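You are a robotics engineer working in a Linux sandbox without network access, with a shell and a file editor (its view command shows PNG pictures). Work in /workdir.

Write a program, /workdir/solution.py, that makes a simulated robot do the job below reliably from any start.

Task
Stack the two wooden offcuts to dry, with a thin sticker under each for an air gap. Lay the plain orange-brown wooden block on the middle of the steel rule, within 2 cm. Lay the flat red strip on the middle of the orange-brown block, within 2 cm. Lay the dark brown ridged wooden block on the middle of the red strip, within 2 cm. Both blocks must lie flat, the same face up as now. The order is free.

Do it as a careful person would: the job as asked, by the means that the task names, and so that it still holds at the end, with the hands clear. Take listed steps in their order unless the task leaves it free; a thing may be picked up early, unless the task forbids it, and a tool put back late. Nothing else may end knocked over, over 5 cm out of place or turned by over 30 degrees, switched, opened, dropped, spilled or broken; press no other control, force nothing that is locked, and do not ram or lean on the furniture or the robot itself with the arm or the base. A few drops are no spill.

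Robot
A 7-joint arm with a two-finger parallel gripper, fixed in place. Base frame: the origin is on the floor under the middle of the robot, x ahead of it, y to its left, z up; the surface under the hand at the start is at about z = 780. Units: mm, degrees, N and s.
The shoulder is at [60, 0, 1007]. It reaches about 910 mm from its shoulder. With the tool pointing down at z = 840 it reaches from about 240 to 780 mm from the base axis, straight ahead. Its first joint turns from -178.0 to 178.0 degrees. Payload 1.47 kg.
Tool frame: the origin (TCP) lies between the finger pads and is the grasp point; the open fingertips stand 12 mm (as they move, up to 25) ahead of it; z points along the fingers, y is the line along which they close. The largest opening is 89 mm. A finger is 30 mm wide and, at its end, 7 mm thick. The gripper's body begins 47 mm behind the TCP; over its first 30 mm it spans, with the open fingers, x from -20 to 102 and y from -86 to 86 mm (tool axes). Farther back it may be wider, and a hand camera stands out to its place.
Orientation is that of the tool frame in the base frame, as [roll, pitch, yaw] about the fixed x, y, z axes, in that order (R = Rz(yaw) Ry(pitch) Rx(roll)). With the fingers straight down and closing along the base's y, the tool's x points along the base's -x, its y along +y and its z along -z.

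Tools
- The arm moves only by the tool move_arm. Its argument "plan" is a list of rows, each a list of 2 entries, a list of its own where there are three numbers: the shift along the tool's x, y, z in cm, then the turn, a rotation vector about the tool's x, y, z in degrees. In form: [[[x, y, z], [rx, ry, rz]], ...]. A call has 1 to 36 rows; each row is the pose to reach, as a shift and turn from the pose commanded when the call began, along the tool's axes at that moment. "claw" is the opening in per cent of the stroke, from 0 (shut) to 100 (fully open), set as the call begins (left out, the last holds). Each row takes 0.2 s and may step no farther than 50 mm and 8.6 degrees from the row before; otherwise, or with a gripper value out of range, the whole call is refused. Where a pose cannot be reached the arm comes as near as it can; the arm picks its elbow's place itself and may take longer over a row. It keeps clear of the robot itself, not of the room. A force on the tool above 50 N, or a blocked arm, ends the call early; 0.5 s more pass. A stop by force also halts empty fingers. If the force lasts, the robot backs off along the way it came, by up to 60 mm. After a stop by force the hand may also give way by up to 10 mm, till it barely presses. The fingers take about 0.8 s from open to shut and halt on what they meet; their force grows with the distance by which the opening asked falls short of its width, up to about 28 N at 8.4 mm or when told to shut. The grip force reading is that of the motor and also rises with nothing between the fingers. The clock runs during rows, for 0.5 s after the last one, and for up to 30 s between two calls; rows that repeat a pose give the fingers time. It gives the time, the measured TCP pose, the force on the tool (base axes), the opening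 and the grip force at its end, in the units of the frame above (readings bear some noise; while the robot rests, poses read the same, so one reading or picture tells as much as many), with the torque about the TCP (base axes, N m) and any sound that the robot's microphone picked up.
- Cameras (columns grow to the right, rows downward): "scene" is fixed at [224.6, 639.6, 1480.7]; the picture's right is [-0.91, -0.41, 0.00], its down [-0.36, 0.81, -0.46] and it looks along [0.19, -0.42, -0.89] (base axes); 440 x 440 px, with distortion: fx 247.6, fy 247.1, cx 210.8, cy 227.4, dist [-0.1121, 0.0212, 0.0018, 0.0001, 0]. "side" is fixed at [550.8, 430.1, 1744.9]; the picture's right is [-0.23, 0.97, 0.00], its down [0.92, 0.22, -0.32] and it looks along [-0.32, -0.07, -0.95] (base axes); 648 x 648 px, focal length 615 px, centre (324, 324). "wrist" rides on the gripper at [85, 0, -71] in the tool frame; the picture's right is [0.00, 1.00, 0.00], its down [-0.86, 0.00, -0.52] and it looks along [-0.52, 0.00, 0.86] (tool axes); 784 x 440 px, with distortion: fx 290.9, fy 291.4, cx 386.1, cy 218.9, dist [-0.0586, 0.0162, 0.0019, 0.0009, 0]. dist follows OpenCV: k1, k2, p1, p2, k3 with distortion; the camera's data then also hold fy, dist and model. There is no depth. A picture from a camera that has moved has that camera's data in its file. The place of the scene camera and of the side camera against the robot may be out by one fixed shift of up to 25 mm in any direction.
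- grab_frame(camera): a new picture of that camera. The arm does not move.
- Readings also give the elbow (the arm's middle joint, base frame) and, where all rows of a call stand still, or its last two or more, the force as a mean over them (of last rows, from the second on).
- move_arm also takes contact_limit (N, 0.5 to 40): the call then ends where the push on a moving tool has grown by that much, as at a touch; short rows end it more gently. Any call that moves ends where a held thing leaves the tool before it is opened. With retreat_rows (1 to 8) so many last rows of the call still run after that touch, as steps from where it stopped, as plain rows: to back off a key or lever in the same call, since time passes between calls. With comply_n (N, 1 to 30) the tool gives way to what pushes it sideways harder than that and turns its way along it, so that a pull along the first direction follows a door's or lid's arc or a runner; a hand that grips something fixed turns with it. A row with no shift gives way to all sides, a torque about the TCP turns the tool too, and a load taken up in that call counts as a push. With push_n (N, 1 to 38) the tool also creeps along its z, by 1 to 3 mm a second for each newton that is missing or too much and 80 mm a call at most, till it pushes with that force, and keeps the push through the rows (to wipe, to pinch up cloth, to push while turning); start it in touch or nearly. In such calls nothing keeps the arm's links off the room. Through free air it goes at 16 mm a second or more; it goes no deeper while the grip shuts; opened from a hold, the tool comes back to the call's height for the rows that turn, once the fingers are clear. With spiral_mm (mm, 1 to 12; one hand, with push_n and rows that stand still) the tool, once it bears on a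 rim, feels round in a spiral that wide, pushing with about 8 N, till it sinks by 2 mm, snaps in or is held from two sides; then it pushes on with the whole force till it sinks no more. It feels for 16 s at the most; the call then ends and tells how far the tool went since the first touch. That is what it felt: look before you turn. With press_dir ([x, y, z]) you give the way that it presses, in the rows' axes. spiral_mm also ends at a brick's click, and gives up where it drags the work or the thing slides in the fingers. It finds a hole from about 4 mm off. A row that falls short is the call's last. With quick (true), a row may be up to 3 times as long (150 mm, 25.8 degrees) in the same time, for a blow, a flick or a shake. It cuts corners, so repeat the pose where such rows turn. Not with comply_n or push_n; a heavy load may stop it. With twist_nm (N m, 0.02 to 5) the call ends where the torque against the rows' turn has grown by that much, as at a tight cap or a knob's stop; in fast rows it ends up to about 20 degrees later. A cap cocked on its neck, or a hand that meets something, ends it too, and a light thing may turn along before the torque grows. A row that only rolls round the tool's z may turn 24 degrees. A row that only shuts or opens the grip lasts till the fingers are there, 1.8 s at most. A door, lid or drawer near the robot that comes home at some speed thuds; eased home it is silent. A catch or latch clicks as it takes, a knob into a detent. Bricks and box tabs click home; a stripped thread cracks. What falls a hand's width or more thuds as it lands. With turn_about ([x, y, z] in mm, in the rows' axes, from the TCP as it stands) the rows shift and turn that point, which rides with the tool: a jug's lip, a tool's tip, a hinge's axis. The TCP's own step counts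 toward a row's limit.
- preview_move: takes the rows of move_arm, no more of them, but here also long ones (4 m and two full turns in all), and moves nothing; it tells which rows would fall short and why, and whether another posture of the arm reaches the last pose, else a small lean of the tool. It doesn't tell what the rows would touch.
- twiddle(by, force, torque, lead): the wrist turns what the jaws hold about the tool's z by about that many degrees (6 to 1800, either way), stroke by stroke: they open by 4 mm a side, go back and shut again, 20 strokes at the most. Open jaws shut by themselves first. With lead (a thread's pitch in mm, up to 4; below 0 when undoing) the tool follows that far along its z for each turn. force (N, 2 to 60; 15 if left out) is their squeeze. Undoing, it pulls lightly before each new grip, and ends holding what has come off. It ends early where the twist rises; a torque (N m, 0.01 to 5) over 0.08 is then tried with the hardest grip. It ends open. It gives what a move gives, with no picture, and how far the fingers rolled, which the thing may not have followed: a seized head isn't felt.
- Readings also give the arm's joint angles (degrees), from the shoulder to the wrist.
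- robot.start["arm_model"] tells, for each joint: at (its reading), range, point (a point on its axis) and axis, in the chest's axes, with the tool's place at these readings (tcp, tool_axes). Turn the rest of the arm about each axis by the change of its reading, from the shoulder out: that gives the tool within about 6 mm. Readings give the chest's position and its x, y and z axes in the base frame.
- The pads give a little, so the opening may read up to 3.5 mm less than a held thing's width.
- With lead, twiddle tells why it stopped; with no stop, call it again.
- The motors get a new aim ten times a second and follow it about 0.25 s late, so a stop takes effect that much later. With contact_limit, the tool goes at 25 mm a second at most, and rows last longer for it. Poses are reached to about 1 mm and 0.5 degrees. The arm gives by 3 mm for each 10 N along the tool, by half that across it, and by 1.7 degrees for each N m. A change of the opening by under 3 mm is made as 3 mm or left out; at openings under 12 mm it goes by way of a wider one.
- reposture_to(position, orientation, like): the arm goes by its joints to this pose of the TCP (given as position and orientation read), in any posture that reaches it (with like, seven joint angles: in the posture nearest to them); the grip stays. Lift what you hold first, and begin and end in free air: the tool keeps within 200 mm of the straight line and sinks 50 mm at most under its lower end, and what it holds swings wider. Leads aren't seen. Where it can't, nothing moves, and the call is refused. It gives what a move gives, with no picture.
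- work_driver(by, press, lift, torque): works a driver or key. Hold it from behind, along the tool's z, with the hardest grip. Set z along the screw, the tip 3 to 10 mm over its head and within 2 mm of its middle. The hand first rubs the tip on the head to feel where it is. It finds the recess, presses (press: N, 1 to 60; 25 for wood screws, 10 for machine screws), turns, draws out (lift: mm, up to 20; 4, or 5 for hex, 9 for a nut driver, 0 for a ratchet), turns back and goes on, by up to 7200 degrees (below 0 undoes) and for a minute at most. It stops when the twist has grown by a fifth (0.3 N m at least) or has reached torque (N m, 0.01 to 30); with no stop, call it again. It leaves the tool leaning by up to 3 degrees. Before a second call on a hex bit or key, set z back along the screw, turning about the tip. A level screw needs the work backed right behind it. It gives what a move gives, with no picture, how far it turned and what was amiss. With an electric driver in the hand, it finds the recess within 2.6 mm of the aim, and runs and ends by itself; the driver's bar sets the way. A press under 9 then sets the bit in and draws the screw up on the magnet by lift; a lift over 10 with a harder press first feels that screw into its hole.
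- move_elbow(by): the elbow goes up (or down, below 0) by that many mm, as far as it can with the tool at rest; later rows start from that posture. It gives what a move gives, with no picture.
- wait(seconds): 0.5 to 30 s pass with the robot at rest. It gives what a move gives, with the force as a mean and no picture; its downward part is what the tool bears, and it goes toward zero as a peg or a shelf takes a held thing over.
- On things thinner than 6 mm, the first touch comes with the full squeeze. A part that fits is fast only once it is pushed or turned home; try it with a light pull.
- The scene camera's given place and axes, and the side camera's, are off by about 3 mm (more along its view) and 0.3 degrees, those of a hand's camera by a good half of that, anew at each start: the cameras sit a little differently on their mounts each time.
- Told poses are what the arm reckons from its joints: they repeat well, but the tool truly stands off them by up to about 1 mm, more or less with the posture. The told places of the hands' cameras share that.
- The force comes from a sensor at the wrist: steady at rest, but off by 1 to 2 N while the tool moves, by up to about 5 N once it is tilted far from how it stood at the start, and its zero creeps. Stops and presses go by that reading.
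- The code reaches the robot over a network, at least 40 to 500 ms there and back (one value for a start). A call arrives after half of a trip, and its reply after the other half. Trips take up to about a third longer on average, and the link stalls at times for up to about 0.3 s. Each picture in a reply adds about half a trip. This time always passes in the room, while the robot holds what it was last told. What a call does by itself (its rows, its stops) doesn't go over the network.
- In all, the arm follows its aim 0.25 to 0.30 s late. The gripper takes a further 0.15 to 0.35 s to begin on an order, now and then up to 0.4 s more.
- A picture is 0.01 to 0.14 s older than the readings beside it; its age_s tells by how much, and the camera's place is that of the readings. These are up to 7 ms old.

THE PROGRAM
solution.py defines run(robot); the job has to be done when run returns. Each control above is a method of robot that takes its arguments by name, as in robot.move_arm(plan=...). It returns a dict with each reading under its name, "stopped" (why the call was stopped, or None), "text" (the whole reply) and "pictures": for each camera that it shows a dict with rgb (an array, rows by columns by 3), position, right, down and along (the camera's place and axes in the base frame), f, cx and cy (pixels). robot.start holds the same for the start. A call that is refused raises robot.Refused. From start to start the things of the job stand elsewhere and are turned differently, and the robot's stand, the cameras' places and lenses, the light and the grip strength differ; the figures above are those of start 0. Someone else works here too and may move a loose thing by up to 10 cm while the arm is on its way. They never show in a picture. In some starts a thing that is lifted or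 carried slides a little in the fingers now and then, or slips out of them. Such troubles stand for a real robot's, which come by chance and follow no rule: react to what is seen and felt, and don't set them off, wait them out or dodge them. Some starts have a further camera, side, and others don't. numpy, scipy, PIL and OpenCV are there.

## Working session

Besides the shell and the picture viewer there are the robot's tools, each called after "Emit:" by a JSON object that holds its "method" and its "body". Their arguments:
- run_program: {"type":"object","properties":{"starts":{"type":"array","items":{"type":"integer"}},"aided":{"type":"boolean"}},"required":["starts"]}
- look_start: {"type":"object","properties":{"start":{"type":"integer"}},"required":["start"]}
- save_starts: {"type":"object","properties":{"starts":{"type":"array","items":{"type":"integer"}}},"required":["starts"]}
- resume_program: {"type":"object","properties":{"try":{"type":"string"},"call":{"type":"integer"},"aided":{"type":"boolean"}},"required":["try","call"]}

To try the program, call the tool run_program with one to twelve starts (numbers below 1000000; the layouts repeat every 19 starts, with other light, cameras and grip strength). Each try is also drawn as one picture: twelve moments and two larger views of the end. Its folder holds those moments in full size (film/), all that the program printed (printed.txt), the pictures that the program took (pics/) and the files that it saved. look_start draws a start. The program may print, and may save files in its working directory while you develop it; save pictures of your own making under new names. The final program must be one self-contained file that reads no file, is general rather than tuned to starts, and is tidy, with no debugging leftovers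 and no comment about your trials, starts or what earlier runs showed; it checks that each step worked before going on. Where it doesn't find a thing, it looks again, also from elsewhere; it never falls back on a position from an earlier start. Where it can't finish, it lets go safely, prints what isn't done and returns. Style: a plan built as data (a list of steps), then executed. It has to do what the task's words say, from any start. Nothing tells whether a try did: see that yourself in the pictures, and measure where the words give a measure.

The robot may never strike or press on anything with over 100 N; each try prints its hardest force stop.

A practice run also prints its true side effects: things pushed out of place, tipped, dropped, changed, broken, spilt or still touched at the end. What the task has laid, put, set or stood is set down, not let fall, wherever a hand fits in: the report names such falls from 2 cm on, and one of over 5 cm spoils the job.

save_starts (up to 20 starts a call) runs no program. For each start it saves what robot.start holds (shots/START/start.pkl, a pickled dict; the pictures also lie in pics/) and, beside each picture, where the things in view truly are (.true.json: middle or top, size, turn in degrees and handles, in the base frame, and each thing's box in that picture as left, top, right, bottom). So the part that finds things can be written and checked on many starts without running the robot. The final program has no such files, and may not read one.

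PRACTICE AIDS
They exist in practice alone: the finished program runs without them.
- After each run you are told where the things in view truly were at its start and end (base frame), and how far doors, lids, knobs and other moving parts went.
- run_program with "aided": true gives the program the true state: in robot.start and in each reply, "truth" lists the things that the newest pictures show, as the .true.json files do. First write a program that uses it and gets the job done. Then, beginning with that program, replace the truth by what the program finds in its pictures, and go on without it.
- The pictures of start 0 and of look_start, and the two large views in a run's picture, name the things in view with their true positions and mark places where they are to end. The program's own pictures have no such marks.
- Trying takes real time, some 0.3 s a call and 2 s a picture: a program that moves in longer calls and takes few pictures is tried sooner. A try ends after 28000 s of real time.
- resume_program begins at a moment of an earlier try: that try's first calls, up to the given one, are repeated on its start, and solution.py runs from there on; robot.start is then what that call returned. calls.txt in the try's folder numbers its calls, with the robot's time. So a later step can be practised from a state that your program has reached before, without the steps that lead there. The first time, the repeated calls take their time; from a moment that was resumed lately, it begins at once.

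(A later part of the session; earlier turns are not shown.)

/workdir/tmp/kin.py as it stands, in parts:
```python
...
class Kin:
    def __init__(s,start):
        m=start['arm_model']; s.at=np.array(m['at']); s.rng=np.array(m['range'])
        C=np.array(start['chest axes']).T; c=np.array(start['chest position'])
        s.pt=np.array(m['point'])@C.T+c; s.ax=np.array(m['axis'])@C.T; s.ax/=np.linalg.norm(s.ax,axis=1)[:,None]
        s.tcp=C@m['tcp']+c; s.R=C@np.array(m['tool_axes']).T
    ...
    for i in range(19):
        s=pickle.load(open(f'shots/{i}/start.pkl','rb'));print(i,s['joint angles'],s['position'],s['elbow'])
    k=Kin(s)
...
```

View /workdir/runs/002_start0/pics/004_wrist.png

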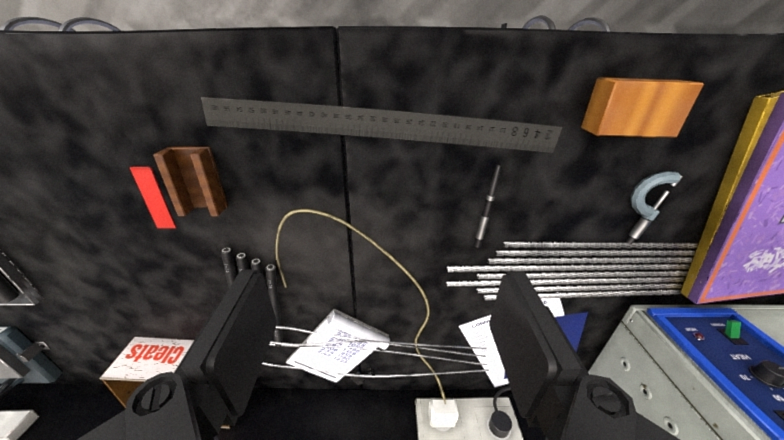

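```bash
cd /workdir; cat > solution.py <<'EOF'
import numpy as np, pickle, time
from scipy.spatial.transform import Rotation as Rot

def tool(heading,lean=0):
    return Rot.from_euler('z',heading,degrees=True)*Rot.from_euler('y',-lean,degrees=True)*Rot.from_euler('x',180,degrees=True)
def wrap(a): return (a+180)%360-180
class Arm:
    def __init__(s,robot):
        s.r=robot; s.last=robot.start; s.n=0
    @property
    def p(s): return np.array(s.last['position'],float)
    @property
    def R(s): return Rot.from_euler('xyz',s.last['orientation'],degrees=True)
    def rows(s,p,R,step=40,ang=7.5):
        d=s.R.inv().apply(np.array(p)-s.p); rv=(s.R.inv()*R).as_rotvec(degrees=True)
        n=int(max(1,np.ceil(np.linalg.norm(d)/step),np.ceil(np.linalg.norm(rv)/ang)))
        return [[list(map(float,d*k/n/10)),list(map(float,rv*k/n))] for k in range(1,n+1)]
    def go(s,p,R,step=40,**k):
        s.last=s.r.move_arm(plan=s.rows(p,R,step),**k); s.show('go %s'%np.round(p,1))
    def rep(s,p,heading,lean=0):
        az=np.degrees(np.arctan2(p[1],p[0]-60))
        like=[az,0,0,100,0,80,wrap(az-heading)]
        try:
            s.last=s.r.reposture_to(position=list(map(float,p)),orientation=tool(heading,lean).as_euler('xyz',degrees=True).tolist(),like=list(map(float,like))); s.show('rep %s'%np.round(p,1))
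        except s.r.Refused as e: print('REFUSED',e)
    def grip(s,claw):
        s.last=s.r.move_arm(plan=[[[0,0,0],[0,0,0]]],claw=claw); s.show('grip %s'%claw)
    def show(s,w):
        l=s.last
        print(w,'|',l['t'],l['position'],l['orientation'],'F',l['wrist_force'],'w',l['width'],l['finger_force'],l['joint angles'],l['stopped'],[x for x in l['text'].split('\n') if x.split(':')[0] not in ('t','position','orientation','wrist_force','wrist_torque','width','finger_force','joint angles','elbow','chest position','chest axes') and 'joints allow' not in x])
    def snap(s):
        g=s.r.grab_frame(camera='wrist'); pickle.dump((g,s.last),open('g%03d.pkl'%s.n,'wb')); s.n+=1

def run(robot):
    a=Arm(robot)
    T={t['name']:t for t in robot.start['truth']}
    b=np.array(T['wooden block']['centre']); r=np.array(T['steel rule']['centre']); st=np.array(T['insulation strip']['centre']); ts=np.array(T['tag stand']['centre'])
    h=T['tag stand']['yaw']; u=np.array([np.cos(np.radians(h)),np.sin(np.radians(h))])
    a.rep([*(u*450+[60,0]),1100],h,25); a.snap()
    a.go([ts[0],ts[1],890],tool(h)); a.snap()
    a.go([ts[0],ts[1],860],tool(h+90,0)); a.snap()
    q=r[:2]+u*60
    a.go([q[0],q[1],860],tool(h))
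    for claw in (100,85,70,55,45,35,20,0):
        a.go([q[0],q[1],812],tool(h),claw=claw)
        a.grip(claw)
        a.go([q[0],q[1],785],tool(h),step=1.5,contact_limit=3)
        a.last=robot.wait(seconds=0.5); a.show('wait')
    a.go([q[0],q[1],900],tool(h),claw=100)
    a.go([b[0],b[1],900],tool(h+90)); a.snap()
    a.go([st[0],st[1],900],tool(h)); a.snap()
    a.go([b[0],b[1],900],tool(h+90))
    a.go([st[0],st[1],900],tool(h))
EOF
```

```text
(no output)
```

Emit:
{"method": "run_program", "body": {"starts": [0,6], "aided": true}}

```text
start 0: the program ran to its end; ended at 79 s after 46 calls; force stops 0; side effects: none; picture: runs/003_start0/film.png
truly, at the start (base frame, mm): wooden block middle [91.0, 605.0, 797.0], turned 45.0 degrees; steel rule middle [323.0, 413.0, 781.0], turned -49.0 degrees; insulation strip middle [636.0, 247.0, 781.0], turned 45.0 degrees; tag stand middle [558.0, 281.0, 795.0], turned 45.0 degrees
truly, at the end (base frame, mm): wooden block middle [91.0, 605.0, 797.0], turned 45.0 degrees; steel rule middle [323.0, 413.0, 781.0], turned -49.0 degrees; insulation strip middle [636.0, 247.0, 781.0], turned 45.0 degrees; tag stand middle [558.0, 281.0, 795.0], turned 45.0 degrees; black cable cutting middle [716.0, 433.0, 788.0], turned 38.0 degrees; black cable cutting middle [708.0, 456.0, 788.0], turned 38.0 degrees; black cable cutting middle [701.0, 479.0, 788.0], turned 38.0 degrees; black cable cutting middle [694.0, 503.0, 788.0], turned 38.0 degrees; cable piece middle [976.0, 99.0, 795.0], turned 45.0 degrees; charger lead middle [536.0, 614.0, 785.0]; bent wire middle [656.0, 655.0, 795.0], turned 45.0 degrees; small copper cable lug middle [989.0, 438.0, 788.0], turned 44.0 degrees; notepad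 middle [710.0, 659.0, 794.0], turned 9.0 degrees; cardboard bits box middle [987.0, 478.0, 824.0], turned 42.0 degrees; cable piece middle [1014.0, 61.0, 791.0], turned 45.0 degrees; bent wire middle [672.0, 677.0, 796.0], turned 57.0 degrees
truly, parts that move: hand micrometer thimble turns from 0 (shut) to 360 (open) degrees: -0 at the start, -0 to -0 on the way, -0 at the end
rip 20 | 53.0 [365.1, 455.3, 811.9] [-180.0, 0.1, 45.0] F [-0.3, -0.2, 0.3] w 18.0 0.1 [37.2, 27.7, 20.8, 108.8, -13.3, 45.9, 20.1] None ['mean force: [-0.3, -0.13, 0.4]']
go [365.4 455.4 785. ] | 55.1 [365.3, 455.4, 805.2] [-180.0, 0.1, 45.0] F [0.0, 0.0, 0.8] w 18.0 0.1 [37.4, 28.5, 20.5, 108.9, -13.6, 45.1, 20.3] stopped in row 7: the force on the tool changed by as much as was asked; the commanded pose now lies on the row's line, as far along as the tool got ["stopped in row 7: the force on the tool changed by as much as was asked; the commanded pose now lies on the row's line, as far along as the tool got"]
wait | 56.2 [365.3, 455.5, 805.2] [-180.0, 0.1, 45.0] F [0.0, -0.1, 0.4] w 18.0 0.2 [37.4, 28.5, 20.5, 108.9, -13.6, 45.0, 20.3] None ['mean force: [0.07, -0.07, 0.47]']
go [365.4 455.4 812. ] | 57.6 [365.8, 455.5, 811.7] [179.8, -0.4, 45.0] F [-0.3, -0.4, 0.3] w 0.0 22.8 [37.4, 27.6, 20.6, 109.1, -13.6, 45.3, 20.4] None []
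grip 0 | 58.5 [365.7, 455.5, 811.6] [179.8, -0.4, 45.0] F [-0.4, -0.5, 0.5] w 0.0 22.5 [37.4, 27.6, 20.6, 109.1, -13.6, 45.3, 20.4] None ['mean force: [-0.4, -0.32, 0.42]']
go [365.4 455.4 785. ] | 60.6 [365.5, 455.5, 804.4] [-179.9, -0.2, 45.0] F [-0.6, -0.1, 0.9] w 0.0 22.2 [37.4, 28.4, 20.5, 109.2, -13.7, 44.5, 20.4] stopped in row 7: the force on the tool changed by as much as was asked; the commanded pose now lies on the row's line, as far along as the tool got ["stopped in row 7: the force on the tool changed by as much as was asked; the commanded pose now lies on the row's line, as far along as the tool got"]
wait | 61.7 [365.4, 455.7, 804.4] [-179.9, -0.3, 45.0] F [-0.4, 0.2, 0.4] w 0.0 22.6 [37.4, 28.4, 20.5, 109.2, -13.7, 44.4, 20.4] None ['mean force: [-0.38, 0.17, 0.49]']
go [365.4 455.4 900. ] | 62.9 [365.5, 454.9, 899.7] [-179.9, 0.3, 45.1] F [0.5, -0.5, 0.0] w 81.3 0.1 [35.6, 20.1, 23.0, 104.2, -9.0, 57.8, 17.1] None []
go [ 91. 605. 900.] | 66.0 [91.2, 606.8, 900.4] [179.7, 0.0, 135.0] F [0.1, 0.2, 0.4] w 88.7 0.1 [56.4, 36.3, 41.0, 86.8, -25.3, 66.2, -33.0] None []
go [636. 247. 900.] | 70.2 [636.3, 245.8, 899.3] [-179.9, 0.0, 45.0] F [-0.1, 0.0, 1.2] w 88.7 0.0 [13.0, 34.8, 13.8, 80.8, -8.5, 65.5, -17.1] None []
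go [ 91. 605. 900.] | 74.6 [90.2, 604.6, 898.6] [-179.6, 0.2, 135.1] F [-0.2, 0.3, 0.3] w 88.7 0.1 [56.5, 36.5, 40.9, 86.6, -24.9, 66.7, -33.2] None []
go [636. 247. 900.] | 79.4 [635.4, 247.2, 900.2] [-179.8, -0.3, 45.2] F [-0.3, 0.1, 0.2] w 88.7 0.0 [13.0, 34.5, 13.8, 81.2, -8.2, 65.2, -17.3] None []

start 6: the program ran to its end; ended at 93 s after 46 calls; force stops 0; side effects: none; picture: runs/003_start6/film.png
truly, at the start (base frame, mm): wooden block middle [406.0, 451.0, 797.0], turned 0.0 degrees; steel rule middle [471.0, 114.0, 781.0], turned -94.0 degrees; insulation strip middle [450.0, -443.0, 781.0], turned 0.0 degrees; tag stand middle [597.0, -149.0, 795.0], turned 0.0 degrees; marker pen middle [588.0, 262.0, 785.0], turned -3.0 degrees; charger lead middle [763.0, 105.0, 785.0]; black cable cutting middle [762.0, -149.0, 788.0], turned -7.0 degrees; black cable cutting middle [773.0, -128.0, 788.0], turned -7.0 degrees; black cable cutting middle [785.0, -107.0, 788.0], turned -7.0 degrees; black cable cutting middle [796.0, -85.0, 788.0], turned -7.0 degrees
truly, at the end (base frame, mm): wooden block middle [406.0, 451.0, 797.0], turned 0.0 degrees; steel rule middle [471.0, 114.0, 781.0], turned -94.0 degrees; insulation strip middle [450.0, -443.0, 781.0], turned 0.0 degrees; tag stand middle [597.0, -149.0, 795.0], turned 0.0 degrees; cable piece middle [710.0, -570.0, 795.0], turned 0.0 degrees; cable piece middle [710.0, -624.0, 791.0], turned 0.0 degrees; specimen tray middle [710.0, -650.0, 789.0], turned -90.0 degrees; cable piece middle [710.0, -678.0, 789.0], turned 0.0 degrees; cable piece middle [710.0, -732.0, 793.0], turned 0.0 degrees; black cable cutting middle [762.0, -149.0, 788.0], turned -7.0 degrees
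truly, parts that move: hand micrometer thimble turns from 0 (shut) to 360 (open) degrees: -0 at the start, -0 to -0 on the way, -0 at the end; water bath thermostat dial turns from 0 (shut) to 180 (open) degrees: -0 at the start, -0 to -0 on the way, -0 at the end
8, 40.0, 21.2] None []
grip 20 | 58.7 [530.7, 113.4, 811.9] [179.9, -0.1, 0.2] F [0.3, 0.2, -0.1] w 17.9 0.0 [-9.4, 17.3, 23.4, 124.6, -10.8, 40.0, 21.2] None ['mean force: [0.31, 0.16, -0.15]']
go [531. 114. 785.] | 60.9 [530.8, 113.9, 805.0] [179.9, -0.1, -0.3] F [0.0, 0.0, 0.5] w 17.9 0.1 [-9.0, 18.3, 22.9, 124.6, -11.4, 39.0, 22.1] stopped in row 7: the force on the tool changed by as much as was asked; the commanded pose now lies on the row's line, as far along as the tool got ["stopped in row 7: the force on the tool changed by as much as was asked; the commanded pose now lies on the row's line, as far along as the tool got"]
wait | 62.1 [530.9, 113.9, 805.0] [179.9, -0.1, -0.3] F [0.1, 0.1, 0.2] w 17.9 0.1 [-8.9, 18.3, 22.9, 124.6, -11.4, 39.0, 22.1] None ['mean force: [0.06, 0.1, 0.23]']
go [531. 114. 812.] | 63.7 [530.9, 113.7, 811.8] [179.9, -0.1, 0.2] F [0.2, 0.0, -0.3] w 0.0 20.3 [-9.2, 17.4, 23.2, 124.5, -10.8, 39.9, 21.2] None []
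grip 0 | 64.8 [530.8, 113.7, 811.7] [179.9, -0.1, 0.2] F [0.3, 0.0, -0.3] w 0.0 20.4 [-9.2, 17.4, 23.2, 124.5, -10.8, 39.8, 21.2] None ['mean force: [0.24, 0.01, -0.22]']
go [531. 114. 785.] | 67.1 [530.8, 114.1, 804.0] [179.9, -0.1, 0.2] F [0.2, 0.2, 0.5] w 0.0 21.0 [-8.9, 18.4, 22.8, 124.6, -11.5, 38.9, 21.7] stopped in row 8: the force on the tool changed by as much as was asked; the commanded pose now lies on the row's line, as far along as the tool got ["stopped in row 8: the force on the tool changed by as much as was asked; the commanded pose now lies on the row's line, as far along as the tool got"]
wait | 68.4 [530.9, 114.2, 804.1] [179.9, -0.1, 0.2] F [0.2, 0.1, 0.2] w 0.0 20.1 [-8.9, 18.4, 22.8, 124.6, -11.5, 38.8, 21.7] None ['mean force: [0.26, 0.13, 0.2]']
go [531. 114. 900.] | 69.9 [531.1, 113.8, 900.3] [179.9, 0.1, -0.2] F [0.0, 0.0, 0.1] w 88.3 0.3 [-10.5, 7.9, 24.9, 119.7, -4.2, 53.4, 16.8] None []
go [406. 451. 900.] | 73.5 [405.6, 451.1, 900.4] [-179.9, -0.1, 89.9] F [0.3, 0.0, -0.2] w 88.3 0.0 [15.3, 29.1, 44.7, 98.4, -22.7, 61.9, -22.7] None []
go [ 450. -443.  900.] | 80.3 [453.4, -443.0, 899.7] [179.9, -0.2, 0.3] F [0.1, 0.3, -0.2] w 88.3 0.0 [-47.1, 26.7, -1.6, 92.4, 0.8, 60.7, -49.2] None []
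go [406. 451. 900.] | 87.0 [408.0, 450.1, 902.0] [-179.8, 0.0, 89.7] F [0.1, 0.2, 0.1] w 88.3 0.0 [14.8, 29.6, 45.3, 97.8, -23.0, 62.6, -22.5] None []
go [ 450. -443.  900.] | 93.3 [452.8, -441.7, 898.1] [-179.8, 0.0, 0.0] F [0.0, 0.1, -0.2] w 88.3 0.1 [-48.9, 26.8, 0.6, 92.5, -0.2, 60.9, -48.2] None []
```

```bash
cd /workdir; for s in 0 6; do grep -e '^rep' -e REFUSED -e '^wait' runs/003_start$s/printed.txt | cut -c1-200; head -4 runs/003_start$s/printed.txt | cut -c1-220; done; python3 -c "
import cv2,glob,numpy as np
f=sorted(glob.glob('runs/003_start0/pics/*wrist.png'))[1:]
print(f)
im=[cv2.imread(x) for x in f]; im.append(im[0]*0)
cv2.imwrite('tmp/a.png',np.vstack([np.hstack(im[i*2:i*2+2]) for i in range(3)]))"
```

```text
rep [ 378.2  318.2 1100. ] | 3.3 [377.9, 318.5, 1100.2] [-179.8, -24.9, 45.0] F [0.2, 0.0, 0.3] w 88.7 0.0 [20.5, -26.4, 20.1, 127.5, 13.6, 53.1, -10.4] None []
wait | 21.8 [365.6, 455.5, 792.1] [-180.0, 0.0, 45.0] F [0.0, 0.0, 0.4] w 88.7 0.3 [37.7, 29.9, 20.1, 109.1, -14.5, 43.4, 20.9] None ['mean force: [-0.1, 0.02, 0.38]']
wait | 28.2 [365.5, 455.9, 796.7] [-180.0, 0.0, 45.0] F [-0.2, -0.1, 0.8] w 76.2 0.2 [37.6, 29.4, 20.3, 109.1, -14.2, 44.0, 20.7] None ['mean force: [-0.12, -0.26, 0.86]']
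wait | 34.4 [365.4, 455.7, 800.7] [-180.0, 0.0, 45.0] F [-0.1, 0.2, 0.6] w 61.9 0.3 [37.5, 29.0, 20.4, 109.0, -14.0, 44.4, 20.5] None ['mean force: [-0.11, 0.16, 0.68]']
wait | 39.9 [365.2, 455.0, 802.9] [-180.0, 0.0, 45.0] F [0.1, 0.1, 0.7] w 49.3 0.0 [37.4, 28.7, 20.5, 109.1, -13.8, 44.7, 20.4] None ['mean force: [0.02, 0.01, 0.88]']
wait | 45.4 [365.9, 455.5, 803.8] [-180.0, 0.0, 45.0] F [-0.3, 0.4, 0.6] w 40.1 0.2 [37.4, 28.7, 20.5, 108.9, -13.7, 44.9, 20.4] None ['mean force: [-0.24, 0.27, 0.55]']
wait | 50.8 [365.3, 455.4, 804.7] [-180.0, 0.1, 45.0] F [-0.1, -0.1, 0.7] w 30.9 0.1 [37.4, 28.5, 20.5, 108.9, -13.7, 45.0, 20.3] None ['mean force: [0.02, -0.12, 0.79]']
wait | 56.2 [365.3, 455.5, 805.2] [-180.0, 0.1, 45.0] F [0.0, -0.1, 0.4] w 18.0 0.2 [37.4, 28.5, 20.5, 108.9, -13.6, 45.0, 20.3] None ['mean force: [0.07, -0.07, 0.47]']
wait | 61.7 [365.4, 455.7, 804.4] [-179.9, -0.3, 45.0] F [-0.4, 0.2, 0.4] w 0.0 22.6 [37.4, 28.4, 20.5, 109.2, -13.7, 44.4, 20.4] None ['mean force: [-0.38, 0.17, 0.49]']
rep [ 378.2  318.2 1100. ] | 3.3 [377.9, 318.5, 1100.2] [-179.8, -24.9, 45.0] F [0.2, 0.0, 0.3] w 88.7 0.0 [20.5, -26.4, 20.1, 127.5, 13.6, 53.1, -10.4] None []
go [558. 281. 890.] | 6.3 [559.1, 280.1, 891.6] [-179.9, 0.0, 44.8] F [0.1, 0.1, 0.1] w 88.7 0.0 [15.5, 24.3, 16.1, 98.6, -7.6, 58.2, -10.5] None []
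go [558. 281. 860.] | 10.6 [557.6, 281.4, 858.8] [179.9, 0.2, 135.2] F [0.0, -0.1, 0.2] w 88.7 0.0 [3.7, 29.0, 30.2, 100.7, -17.6, 54.9, -94.2] None []
go [365.4 455.4 860. ] | 14.1 [365.4, 455.3, 860.0] [179.9, 0.0, 44.8] F [0.2, -0.2, 0.5] w 88.7 0.0 [36.3, 23.1, 22.1, 106.9, -11.0, 52.1, 18.8] None []
rep [ 510.    0. 1100.] | 4.8 [509.8, -0.5, 1100.2] [179.9, -25.1, 0.0] F [0.1, 0.1, 0.0] w 88.8 0.0 [-23.5, -26.4, 19.3, 127.7, 12.8, 52.7, -9.8] None []
wait | 22.8 [531.6, 113.9, 792.2] [-179.9, 0.1, -0.3] F [0.1, 0.0, 0.1] w 88.8 0.0 [-9.4, 20.2, 23.2, 124.6, -12.7, 37.4, 22.9] None ['mean force: [0.12, -0.09, 0.22]']
wait | 30.0 [531.3, 114.2, 796.7] [179.7, -0.1, 0.2] F [0.0, -0.3, 0.7] w 75.9 0.0 [-9.1, 19.5, 23.1, 124.7, -12.8, 37.9, 22.7] None ['mean force: [0.1, -0.41, 0.68]']
wait | 36.8 [531.4, 113.8, 800.5] [-179.7, 0.2, -0.3] F [-0.2, 0.1, 0.3] w 62.1 0.7 [-9.6, 19.1, 23.4, 124.5, -11.5, 38.5, 22.0] None ['mean force: [-0.12, 0.04, 0.33]']
wait | 43.4 [530.8, 113.8, 802.7] [179.9, -0.1, 0.2] F [0.2, 0.1, 0.0] w 49.2 0.1 [-9.3, 18.6, 23.2, 124.6, -11.8, 38.7, 22.0] None ['mean force: [0.19, 0.0, -0.03]']
wait | 49.8 [531.0, 114.4, 803.9] [179.9, -0.1, -0.3] F [0.1, 0.0, 0.1] w 40.0 0.1 [-9.1, 18.5, 23.1, 124.6, -11.6, 38.9, 22.4] None ['mean force: [0.06, -0.03, 0.22]']
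wait | 56.0 [531.4, 114.3, 804.7] [-179.7, 0.1, 0.2] F [0.0, 0.1, 0.3] w 31.3 0.0 [-9.4, 18.5, 23.3, 124.4, -10.9, 39.1, 21.1] None ['mean force: [-0.01, 0.09, 0.31]']
wait | 62.1 [530.9, 113.9, 805.0] [179.9, -0.1, -0.3] F [0.1, 0.1, 0.2] w 17.9 0.1 [-8.9, 18.3, 22.9, 124.6, -11.4, 39.0, 22.1] None ['mean force: [0.06, 0.1, 0.23]']
wait | 68.4 [530.9, 114.2, 804.1] [179.9, -0.1, 0.2] F [0.2, 0.1, 0.2] w 0.0 20.1 [-8.9, 18.4, 22.8, 124.6, -11.5, 38.8, 21.7] None ['mean force: [0.26, 0.13, 0.2]']
rep [ 510.    0. 1100.] | 4.8 [509.8, -0.5, 1100.2] [179.9, -25.1, 0.0] F [0.1, 0.1, 0.0] w 88.8 0.0 [-23.5, -26.4, 19.3, 127.7, 12.8, 52.7, -9.8] None []
go [ 597. -149.  890.] | 7.8 [596.7, -148.1, 889.1] [-179.9, 0.1, 0.1] F [0.0, -0.1, 0.0] w 88.8 0.0 [-27.7, 21.4, 13.9, 102.8, -6.0, 56.6, -11.5] None []
go [ 597. -149.  860.] | 11.4 [597.0, -149.2, 860.2] [-180.0, 0.2, 90.0] F [0.2, 0.0, 0.2] w 88.8 0.0 [-40.8, 25.9, 28.8, 104.5, -15.4, 53.4, -95.2] None []
go [531. 114. 860.] | 15.4 [531.3, 113.8, 860.8] [-179.9, 0.0, 0.0] F [0.3, 0.1, 0.0] w 88.8 0.0 [-11.9, 11.9, 26.2, 122.3, -7.0, 47.2, 18.7] None []
['runs/003_start0/pics/002_wrist.png', 'runs/003_start0/pics/005_wrist.png', 'runs/003_start0/pics/007_wrist.png', 'runs/003_start0/pics/053_wrist.png', 'runs/003_start0/pics/055_wrist.png']
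```

View /workdir/tmp/a.png

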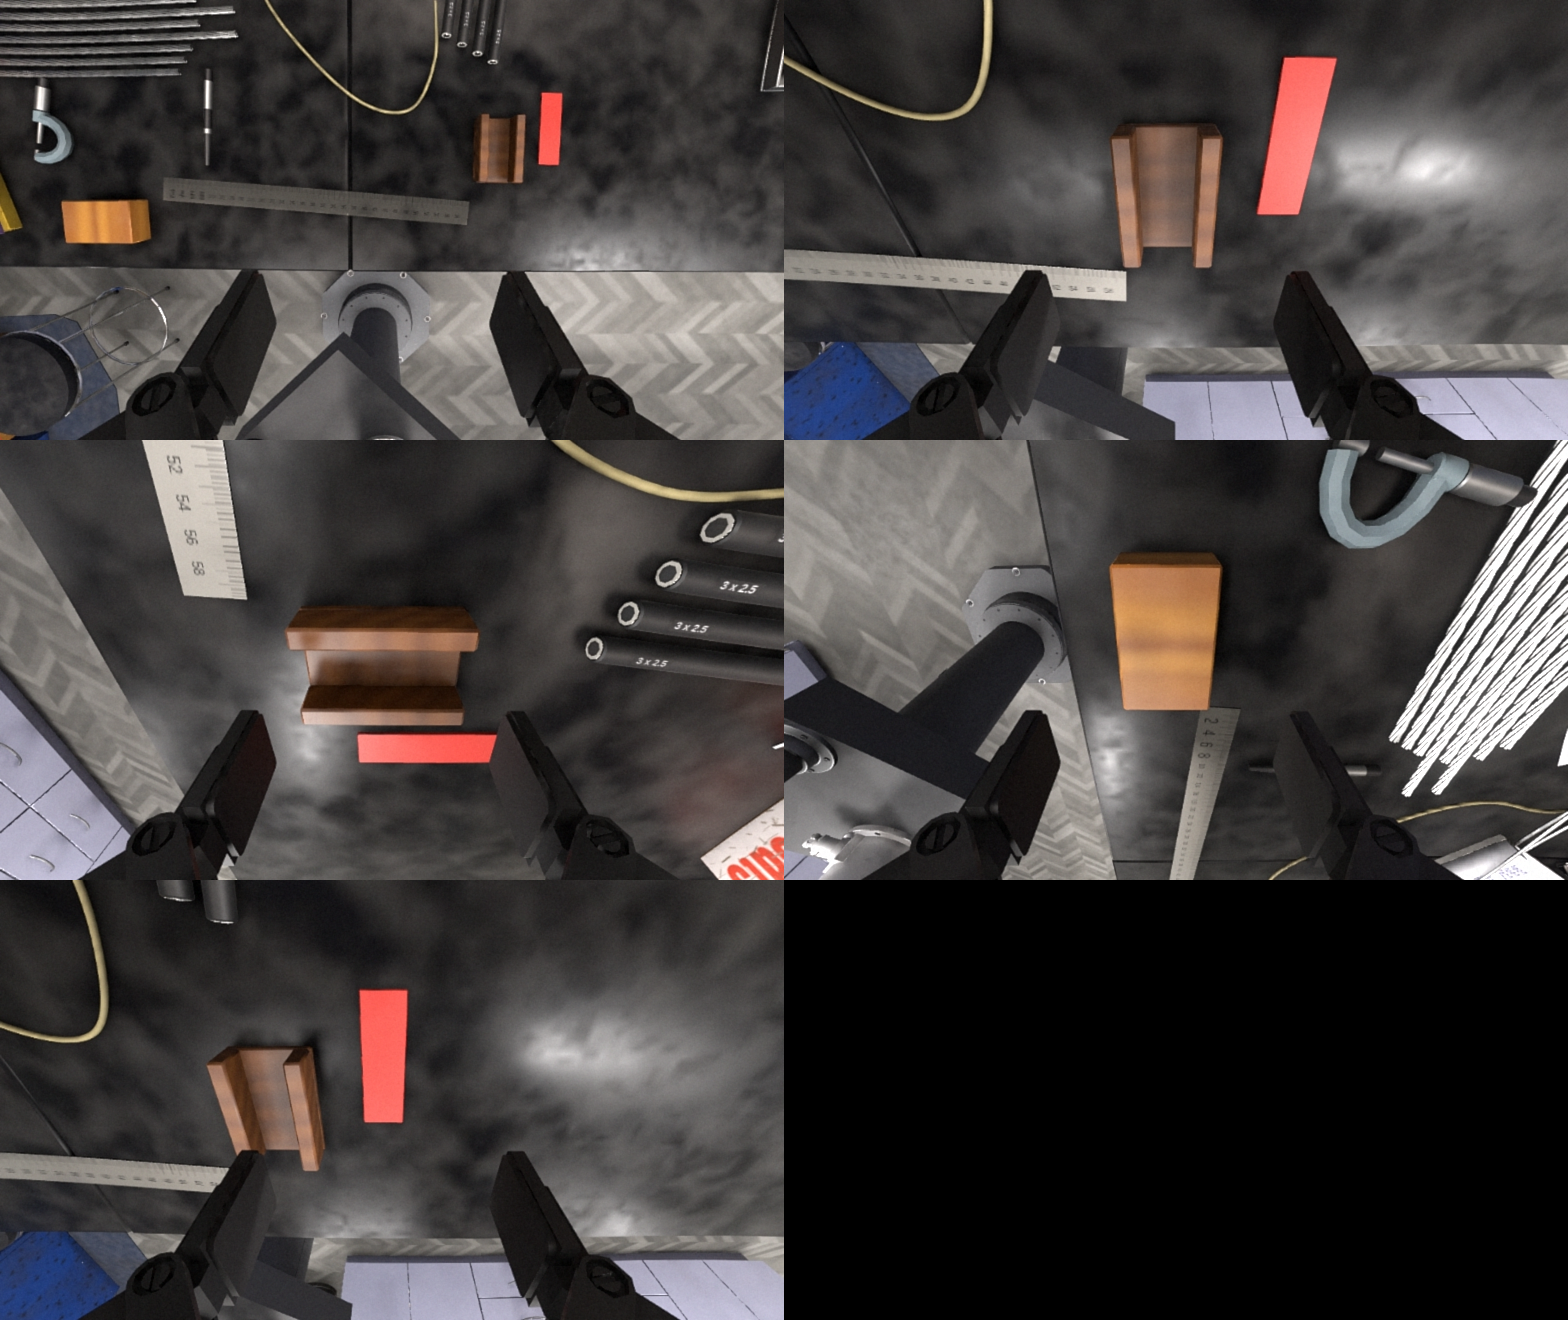

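```bash
cd /workdir; cat > solution.py <<'EOF'
import numpy as np, pickle, time
from scipy.spatial.transform import Rotation as Rot
BENCH=780.
SH=np.array([60.,0,1007])
LOG=open('log.txt','w')
def log(*a): print(*a,file=LOG,flush=True)
def wrap(a): return (a+180)%360-180
def unit(h): return np.array([np.cos(np.radians(h)),np.sin(np.radians(h)),0.])
def az(p): return np.degrees(np.arctan2(p[1]-SH[1],p[0]-SH[0]))
def tool(heading,lean=0):
    return Rot.from_euler('xyz',[180,-lean,heading],degrees=True)
def tip(w): return np.interp(w,[0,18,31,40,49,62,76,89],[24.3,25.1,24.7,23.8,22.8,20.6,16.7,12.1])
def outward(h,p): return az(p)+(h-az(p)+90)%180-90
def span(p,h,lean):
    z=tool(h,lean).apply([0,0,1.]); q=p-247*z-SH; u=q-(q@z)*z
    return np.linalg.norm(q-76*u/np.linalg.norm(u))
DIM={'wooden block':(100,60,35),'tag stand':(90,60,30),'insulation strip':(100,30,3),'steel rule':(450,34,2)}
class Lost(Exception): pass
class Arm:
    def __init__(s,robot):
        s.r=robot; s.last=robot.start; s.n=0; s.truth={}; s.note(robot.start)
    def note(s,r):
        for t in r.get('truth',[]):
            if t['name'] in DIM:
                o=s.truth.get(t['name'])
                if o is None or np.abs(np.array(o['centre'])-t['centre']).max()>1 or o['yaw']!=t['yaw']: log('    truth',t['name'],t['centre'],t['yaw'],t['tilt'])
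                s.truth[t['name']]=t
    @property
    def p(s): return np.array(s.last['position'],float)
    @property
    def R(s): return Rot.from_euler('xyz',s.last['orientation'],degrees=True)
    def go(s,p,h,lean=0,step=40,**k):
        p0,R0=s.p,s.R; e=R0.as_euler('xyz',degrees=True); h0=az(p0)+wrap(e[2]-az(p0)); l0=-e[1]; h=az(p)+wrap(h-az(p))
        n=int(max(1,np.ceil(np.linalg.norm(p-p0)/step),np.ceil(np.hypot(h-h0,lean-l0)/7.5)))
        way=[(p0+(p-p0)*i/n,tool(h0+(h-h0)*i/n,l0+(lean-l0)*i/n)) for i in range(1,n+1)]
        if 'contact_limit' not in k: way.append(way[-1])
        while way:
            part,way=way[:20],way[20:]
            Ri=s.R.inv()
            s.last=s.r.move_arm(plan=[[(Ri.apply(q-s.p)/10).tolist(),(Ri*R).as_rotvec(degrees=True).tolist()] for q,R in part],**k); s.show('go %s %.0f %.0f'%(np.round(p),h,lean))
            if s.last['stopped']: break
    def rep(s,p,heading,lean=0):
        a=az(p)
        s.last=s.r.reposture_to(position=list(map(float,p)),orientation=tool(heading,lean).as_euler('xyz',degrees=True).tolist(),like=list(map(float,[a,0,0,100,0,80,wrap(a-heading)]))); s.show('rep %s'%np.round(p,1))
    def grip(s,w):
        s.last=s.r.move_arm(plan=[[[0,0,0],[0,0,0]]],claw=w/0.89); s.show('grip %s'%w)
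    def show(s,w):
        l=s.last
        log(w,'|',l['t'],l['position'],l['orientation'],'F',l['wrist_force'],'w',l['width'],l['finger_force'],np.round(l['joint angles']).astype(int).tolist(),[x[:110] for x in l['text'].split('\n') if x.split(':')[0] not in ('t','position','orientation','wrist_force','wrist_torque','width','finger_force','joint angles','elbow','chest position','chest axes','mean force') and 'joints allow' not in x]); s.note(l)
    def snap(s,tag):
        g=s.r.grab_frame(camera='wrist'); log('snap',s.n,tag); s.note(g)
        pickle.dump(dict(tag=tag,pic=g['pictures']['wrist'],truth=dict(s.truth),seen=[t['name'] for t in g['truth']],position=s.last['position'],orientation=s.last['orientation'],width=s.last['width']),open('g%03d.pkl'%s.n,'wb')); s.n+=1
    def pose(s,n):
        t=s.truth[n]; return np.array([t['centre'][0],t['centre'][1],t['foot_top_z'][0]]),t['yaw']+(90 if n=='wooden block' else 0)

def lay(a,n,on):
    L,W,H=DIM[n]
    for attempt in range(4):
        c,h=a.pose(n); h=outward(h,c)
        lean=next((l for l in range(0,30,2) if span(c+[0,0,28],h,l)<634),30)
        hl=next((l for l in range(lean,40,2) if span(c+[0,0,H+80],h,l)<630),40)
        a.go(np.array([*a.p[:2],max(a.p[2],900)]),a.R.as_euler('xyz',degrees=True)[2],-a.R.as_euler('xyz',degrees=True)[1])
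        a.go(c+[0,0,H+80]-unit(h)*80*np.tan(np.radians(hl)),h,hl,claw=100); a.snap('hover '+n)
        c2,h2=a.pose(n)
        if np.linalg.norm(c2-c)>4: print('moved',n,c,c2,a.last['t']); continue
        gap=0 if H<6 else 5
        zt=tool(h,lean).apply([0,0,1.])
        g=c+[0,0,gap+tip(W)*np.cos(np.radians(lean))+15*np.sin(np.radians(lean))]-unit(h)*(10 if H>6 else 24)*np.sin(np.radians(lean))
        a.go(g+[0,0,H+8],h,lean,claw=(W+16)/.89)
        a.go(g-[0,0,5 if H<6 else 0],h,lean,step=1.5 if H<6 else 5,contact_limit=3)
        g=a.p
        a.grip(0)
        if abs(a.last['width']-W)>5: print('missed',n,a.last['width']); a.grip(W+16); continue
        off=g-c
        a.go(g+[0,0,55],h,lean,step=20); a.snap('held '+n)
        if a.last['width']<W-6: print('lost at lift',n,a.last['t']); a.grip(89); continue
        s,hs=a.pose(on); hp=outward(hs+90,s); top=s[2]+DIM[on][2]
        zc=max(BENCH+55,top+20)
        def at(p,hh): return p+Rot.from_euler('z',hh-h,degrees=True).apply(off)
        a.go(at(np.array([s[0],s[1],zc])-unit(hp)*(55+lean),hp),hp,lean,step=25); a.snap('support '+n)
        if a.last['width']<W-6: print('lost in carry',n,a.last['t']); a.grip(89); a.go(a.p+[0,0,120],hp,lean); a.snap('lost '+n); continue
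        s2,hs=a.pose(on)
        if np.linalg.norm(s2-s)>4: print('support moved',on,s,s2)
        s=s2
        if n=='wooden block':
            o,_=a.pose('tag stand')
            if np.linalg.norm(o-s)<150: hp=outward(hs,s)
        a.go(at(np.array([s[0],s[1],zc]),hp),hp,lean,step=20); a.snap('above '+n)
        if a.last['width']<W-6: print('lost above',n,a.last['t']); a.grip(89); a.go(a.p+[0,0,120],hp,lean); a.snap('lost '+n); continue
        c,_=a.pose(n); d=s-c; d[2]=0
        if np.linalg.norm(d)>3: print('slid',n,d)
        q=a.p+d; q[2]+=top-c[2]
        a.go(q+[0,0,10],hp,lean,step=15)
        a.go(q-[0,0,6],hp,lean,step=1.5,contact_limit=3)
        a.grip(W+12)
        a.go(a.p+[0,0,45],hp,lean,step=20)
        hv=outward(hs+90,s) if n=='wooden block' else hp
        a.go(np.array([s[0],s[1],top+H+ (150 if n=='wooden block' else 90)]),hv,0,claw=100); a.snap('laid '+n)
        c,_=a.pose(n)
        if np.linalg.norm((c-s)[:2])<8: return
        print('off',n,c,s)

def run(robot):
    a=Arm(robot)
    a0=az(a.p); ar=az(a.pose('steel rule')[0])
    for x in (a0,a0+(40 if ar>a0 else -40)):
        a.rep(np.array([60,0,1100])+unit(x)*470,x,25); a.snap('survey')
    s,hs=a.pose('steel rule'); hv=outward(hs+90,s)
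    a.go(s+[0,0,190],hv,0); a.snap('rule')
    for n,on in (('wooden block','steel rule'),('insulation strip','wooden block'),('tag stand','insulation strip')): lay(a,n,on)
    s,hs=a.pose('steel rule'); hv=outward(hs+90,s)
    a.go(s+[0,0,200],hv+35,0); a.snap('end')
EOF
```

```text
(no output)
```

Emit:
{"method": "run_program", "body": {"starts": [0,4,11,16], "aided": true}}

```text
start 0: the program ran to its end; ended at 85 s after 62 calls; force stops 0; side effects: none; picture: runs/004_start0/film.png
truly, at the start (base frame, mm): wooden block middle [91.0, 605.0, 797.0], turned 45.0 degrees; steel rule middle [323.0, 413.0, 781.0], turned -49.0 degrees; insulation strip middle [636.0, 247.0, 781.0], turned 45.0 degrees; tag stand middle [558.0, 281.0, 795.0], turned 45.0 degrees
truly, at the end (base frame, mm): wooden block middle [323.0, 414.0, 799.0], turned -49.0 degrees; steel rule middle [323.0, 413.0, 781.0], turned -49.0 degrees; insulation strip middle [323.0, 415.0, 818.0], turned 131.0 degrees; tag stand middle [324.0, 415.0, 834.0], turned 41.0 degrees; marker pen middle [301.0, 601.0, 785.0], turned 42.0 degrees; charger lead middle [536.0, 614.0, 785.0]; black cable cutting middle [694.0, 503.0, 788.0], turned 38.0 degrees; black cable cutting middle [701.0, 479.0, 788.0], turned 38.0 degrees; black cable cutting middle [708.0, 456.0, 788.0], turned 38.0 degrees; bent wire middle [656.0, 655.0, 795.0], turned 45.0 degrees; hand micrometer middle [116.0, 745.0, 788.0], turned 33.0 degrees; black cable cutting middle [716.0, 433.0, 788.0], turned 38.0 degrees
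truly, parts that move: hand micrometer thimble turns from 0 (shut) to 360 (open) degrees: -0 at the start, -0 to -0 on the way, -0 at the end

start 4: the program ran to its end; ended at 106 s after 71 calls; force stops 0; side effects: none; picture: runs/004_start4/film.png
truly, at the start (base frame, mm): wooden block middle [93.0, 564.0, 797.0], turned 45.0 degrees; steel rule middle [448.0, 288.0, 781.0], turned -49.0 degrees; insulation strip middle [662.0, 335.0, 781.0], turned 45.0 degrees; tag stand middle [532.0, 336.0, 795.0], turned 45.0 degrees
truly, at the end (base frame, mm): wooden block middle [448.0, 288.0, 799.0], turned -139.0 degrees; steel rule middle [448.0, 288.0, 781.0], turned -49.0 degrees; insulation strip middle [447.0, 287.0, 818.0], turned 41.0 degrees; tag stand middle [447.0, 287.0, 834.0], turned -49.0 degrees; black cable cutting middle [680.0, 469.0, 788.0], turned 38.0 degrees; black cable cutting middle [673.0, 491.0, 788.0], turned 38.0 degrees; black cable cutting middle [666.0, 515.0, 788.0], turned 38.0 degrees; black cable cutting middle [659.0, 538.0, 788.0], turned 38.0 degrees; charger lead middle [501.0, 649.0, 785.0]; marker pen middle [266.0, 637.0, 785.0], turned 42.0 degrees
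truly, parts that move: hand micrometer thimble turns from 0 (shut) to 360 (open) degrees: -0 at the start, -0 to -0 on the way, -0 at the end
lost at lift wooden block 22.3

start 11: the program ran to its end; ended at 92 s after 62 calls; force stops 0; side effects: none; picture: runs/004_start11/film.png
truly, at the start (base frame, mm): wooden block middle [219.0, 621.0, 797.0], turned 45.0 degrees; steel rule middle [354.0, 358.0, 781.0], turned -39.0 degrees; insulation strip middle [525.0, 138.0, 781.0], turned 45.0 degrees; tag stand middle [447.0, 387.0, 795.0], turned 45.0 degrees; marker pen middle [301.0, 601.0, 785.0], turned 42.0 degrees; hand micrometer middle [116.0, 745.0, 788.0], turned 33.0 degrees
truly, at the end (base frame, mm): wooden block middle [355.0, 358.0, 799.0], turned -129.0 degrees; steel rule middle [354.0, 358.0, 781.0], turned -39.0 degrees; insulation strip middle [355.0, 358.0, 818.0], turned 51.0 degrees; tag stand middle [355.0, 358.0, 834.0], turned -39.0 degrees; marker pen middle [301.0, 601.0, 785.0], turned 42.0 degrees; charger lead middle [536.0, 614.0, 785.0]; black cable cutting middle [708.0, 456.0, 788.0], turned 38.0 degrees; black cable cutting middle [701.0, 479.0, 788.0], turned 38.0 degrees; black cable cutting middle [716.0, 433.0, 788.0], turned 38.0 degrees; black cable cutting middle [694.0, 503.0, 788.0], turned 38.0 degrees; bent wire middle [656.0, 655.0, 795.0], turned 45.0 degrees
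truly, parts that move: hand micrometer thimble turns from 0 (shut) to 360 (open) degrees: -0 at the start, -0 to -0 on the way, -0 at the end; water bath thermostat dial turns from 0 (shut) to 180 (open) degrees: -0 at the start, -0 to -0 on the way, -0 at the end; water bath power switch turns from 0 (shut) to 50 (open) degrees: -0 at the start, -0 to -0 on the way, -0 at the end; register cupboard key turns from 0 (shut) to 90 (open) degrees: -0 at the start, -0 to -0 on the way, -0 at the end; stationery cupboard left door turns from 0 (shut) to 105 (open) degrees: 0 at the start, 0 to 0 on the way, 0 at the end

start 16: the program ran to its end; ended at 86 s after 62 calls; force stops 0; side effects: none; picture: runs/004_start16/film.png
truly, at the start (base frame, mm): wooden block middle [132.0, 745.0, 797.0], turned 45.0 degrees; steel rule middle [252.0, 484.0, 781.0], turned -49.0 degrees; insulation strip middle [656.0, 182.0, 781.0], turned 45.0 degrees; tag stand middle [491.0, 368.0, 795.0], turned 45.0 degrees; marker pen middle [231.0, 672.0, 785.0], turned 42.0 degrees
truly, at the end (base frame, mm): wooden block middle [252.0, 484.0, 799.0], turned -49.0 degrees; steel rule middle [252.0, 484.0, 781.0], turned -49.0 degrees; insulation strip middle [253.0, 484.0, 818.0], turned 132.0 degrees; tag stand middle [254.0, 485.0, 834.0], turned 42.0 degrees; marker pen middle [231.0, 672.0, 785.0], turned 42.0 degrees; charger lead middle [465.0, 685.0, 785.0]; black cable cutting middle [623.0, 574.0, 788.0], turned 38.0 degrees; black cable cutting middle [630.0, 550.0, 788.0], turned 38.0 degrees; black cable cutting middle [637.0, 527.0, 788.0], turned 38.0 degrees; bent wire middle [585.0, 725.0, 795.0], turned 45.0 degrees; hand micrometer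 middle [45.0, 815.0, 788.0], turned 33.0 degrees; black cable cutting middle [645.0, 504.0, 788.0], turned 38.0 degrees
truly, parts that move: hand micrometer thimble turns from 0 (shut) to 360 (open) degrees: -0 at the start, -0 to -0 on the way, -0 at the end; water bath power switch turns from 0 (shut) to 50 (open) degrees: -0 at the start, -0 to -0 on the way, -0 at the end; register cupboard right door turns from 0 (shut) to 105 (open) degrees: 0 at the start, 0 to 0 on the way, 0 at the end; stationery cupboard left door turns from 0 (shut) to 105 (open) degrees: 0 at the start, 0 to 0 on the way, 0 at the end
```

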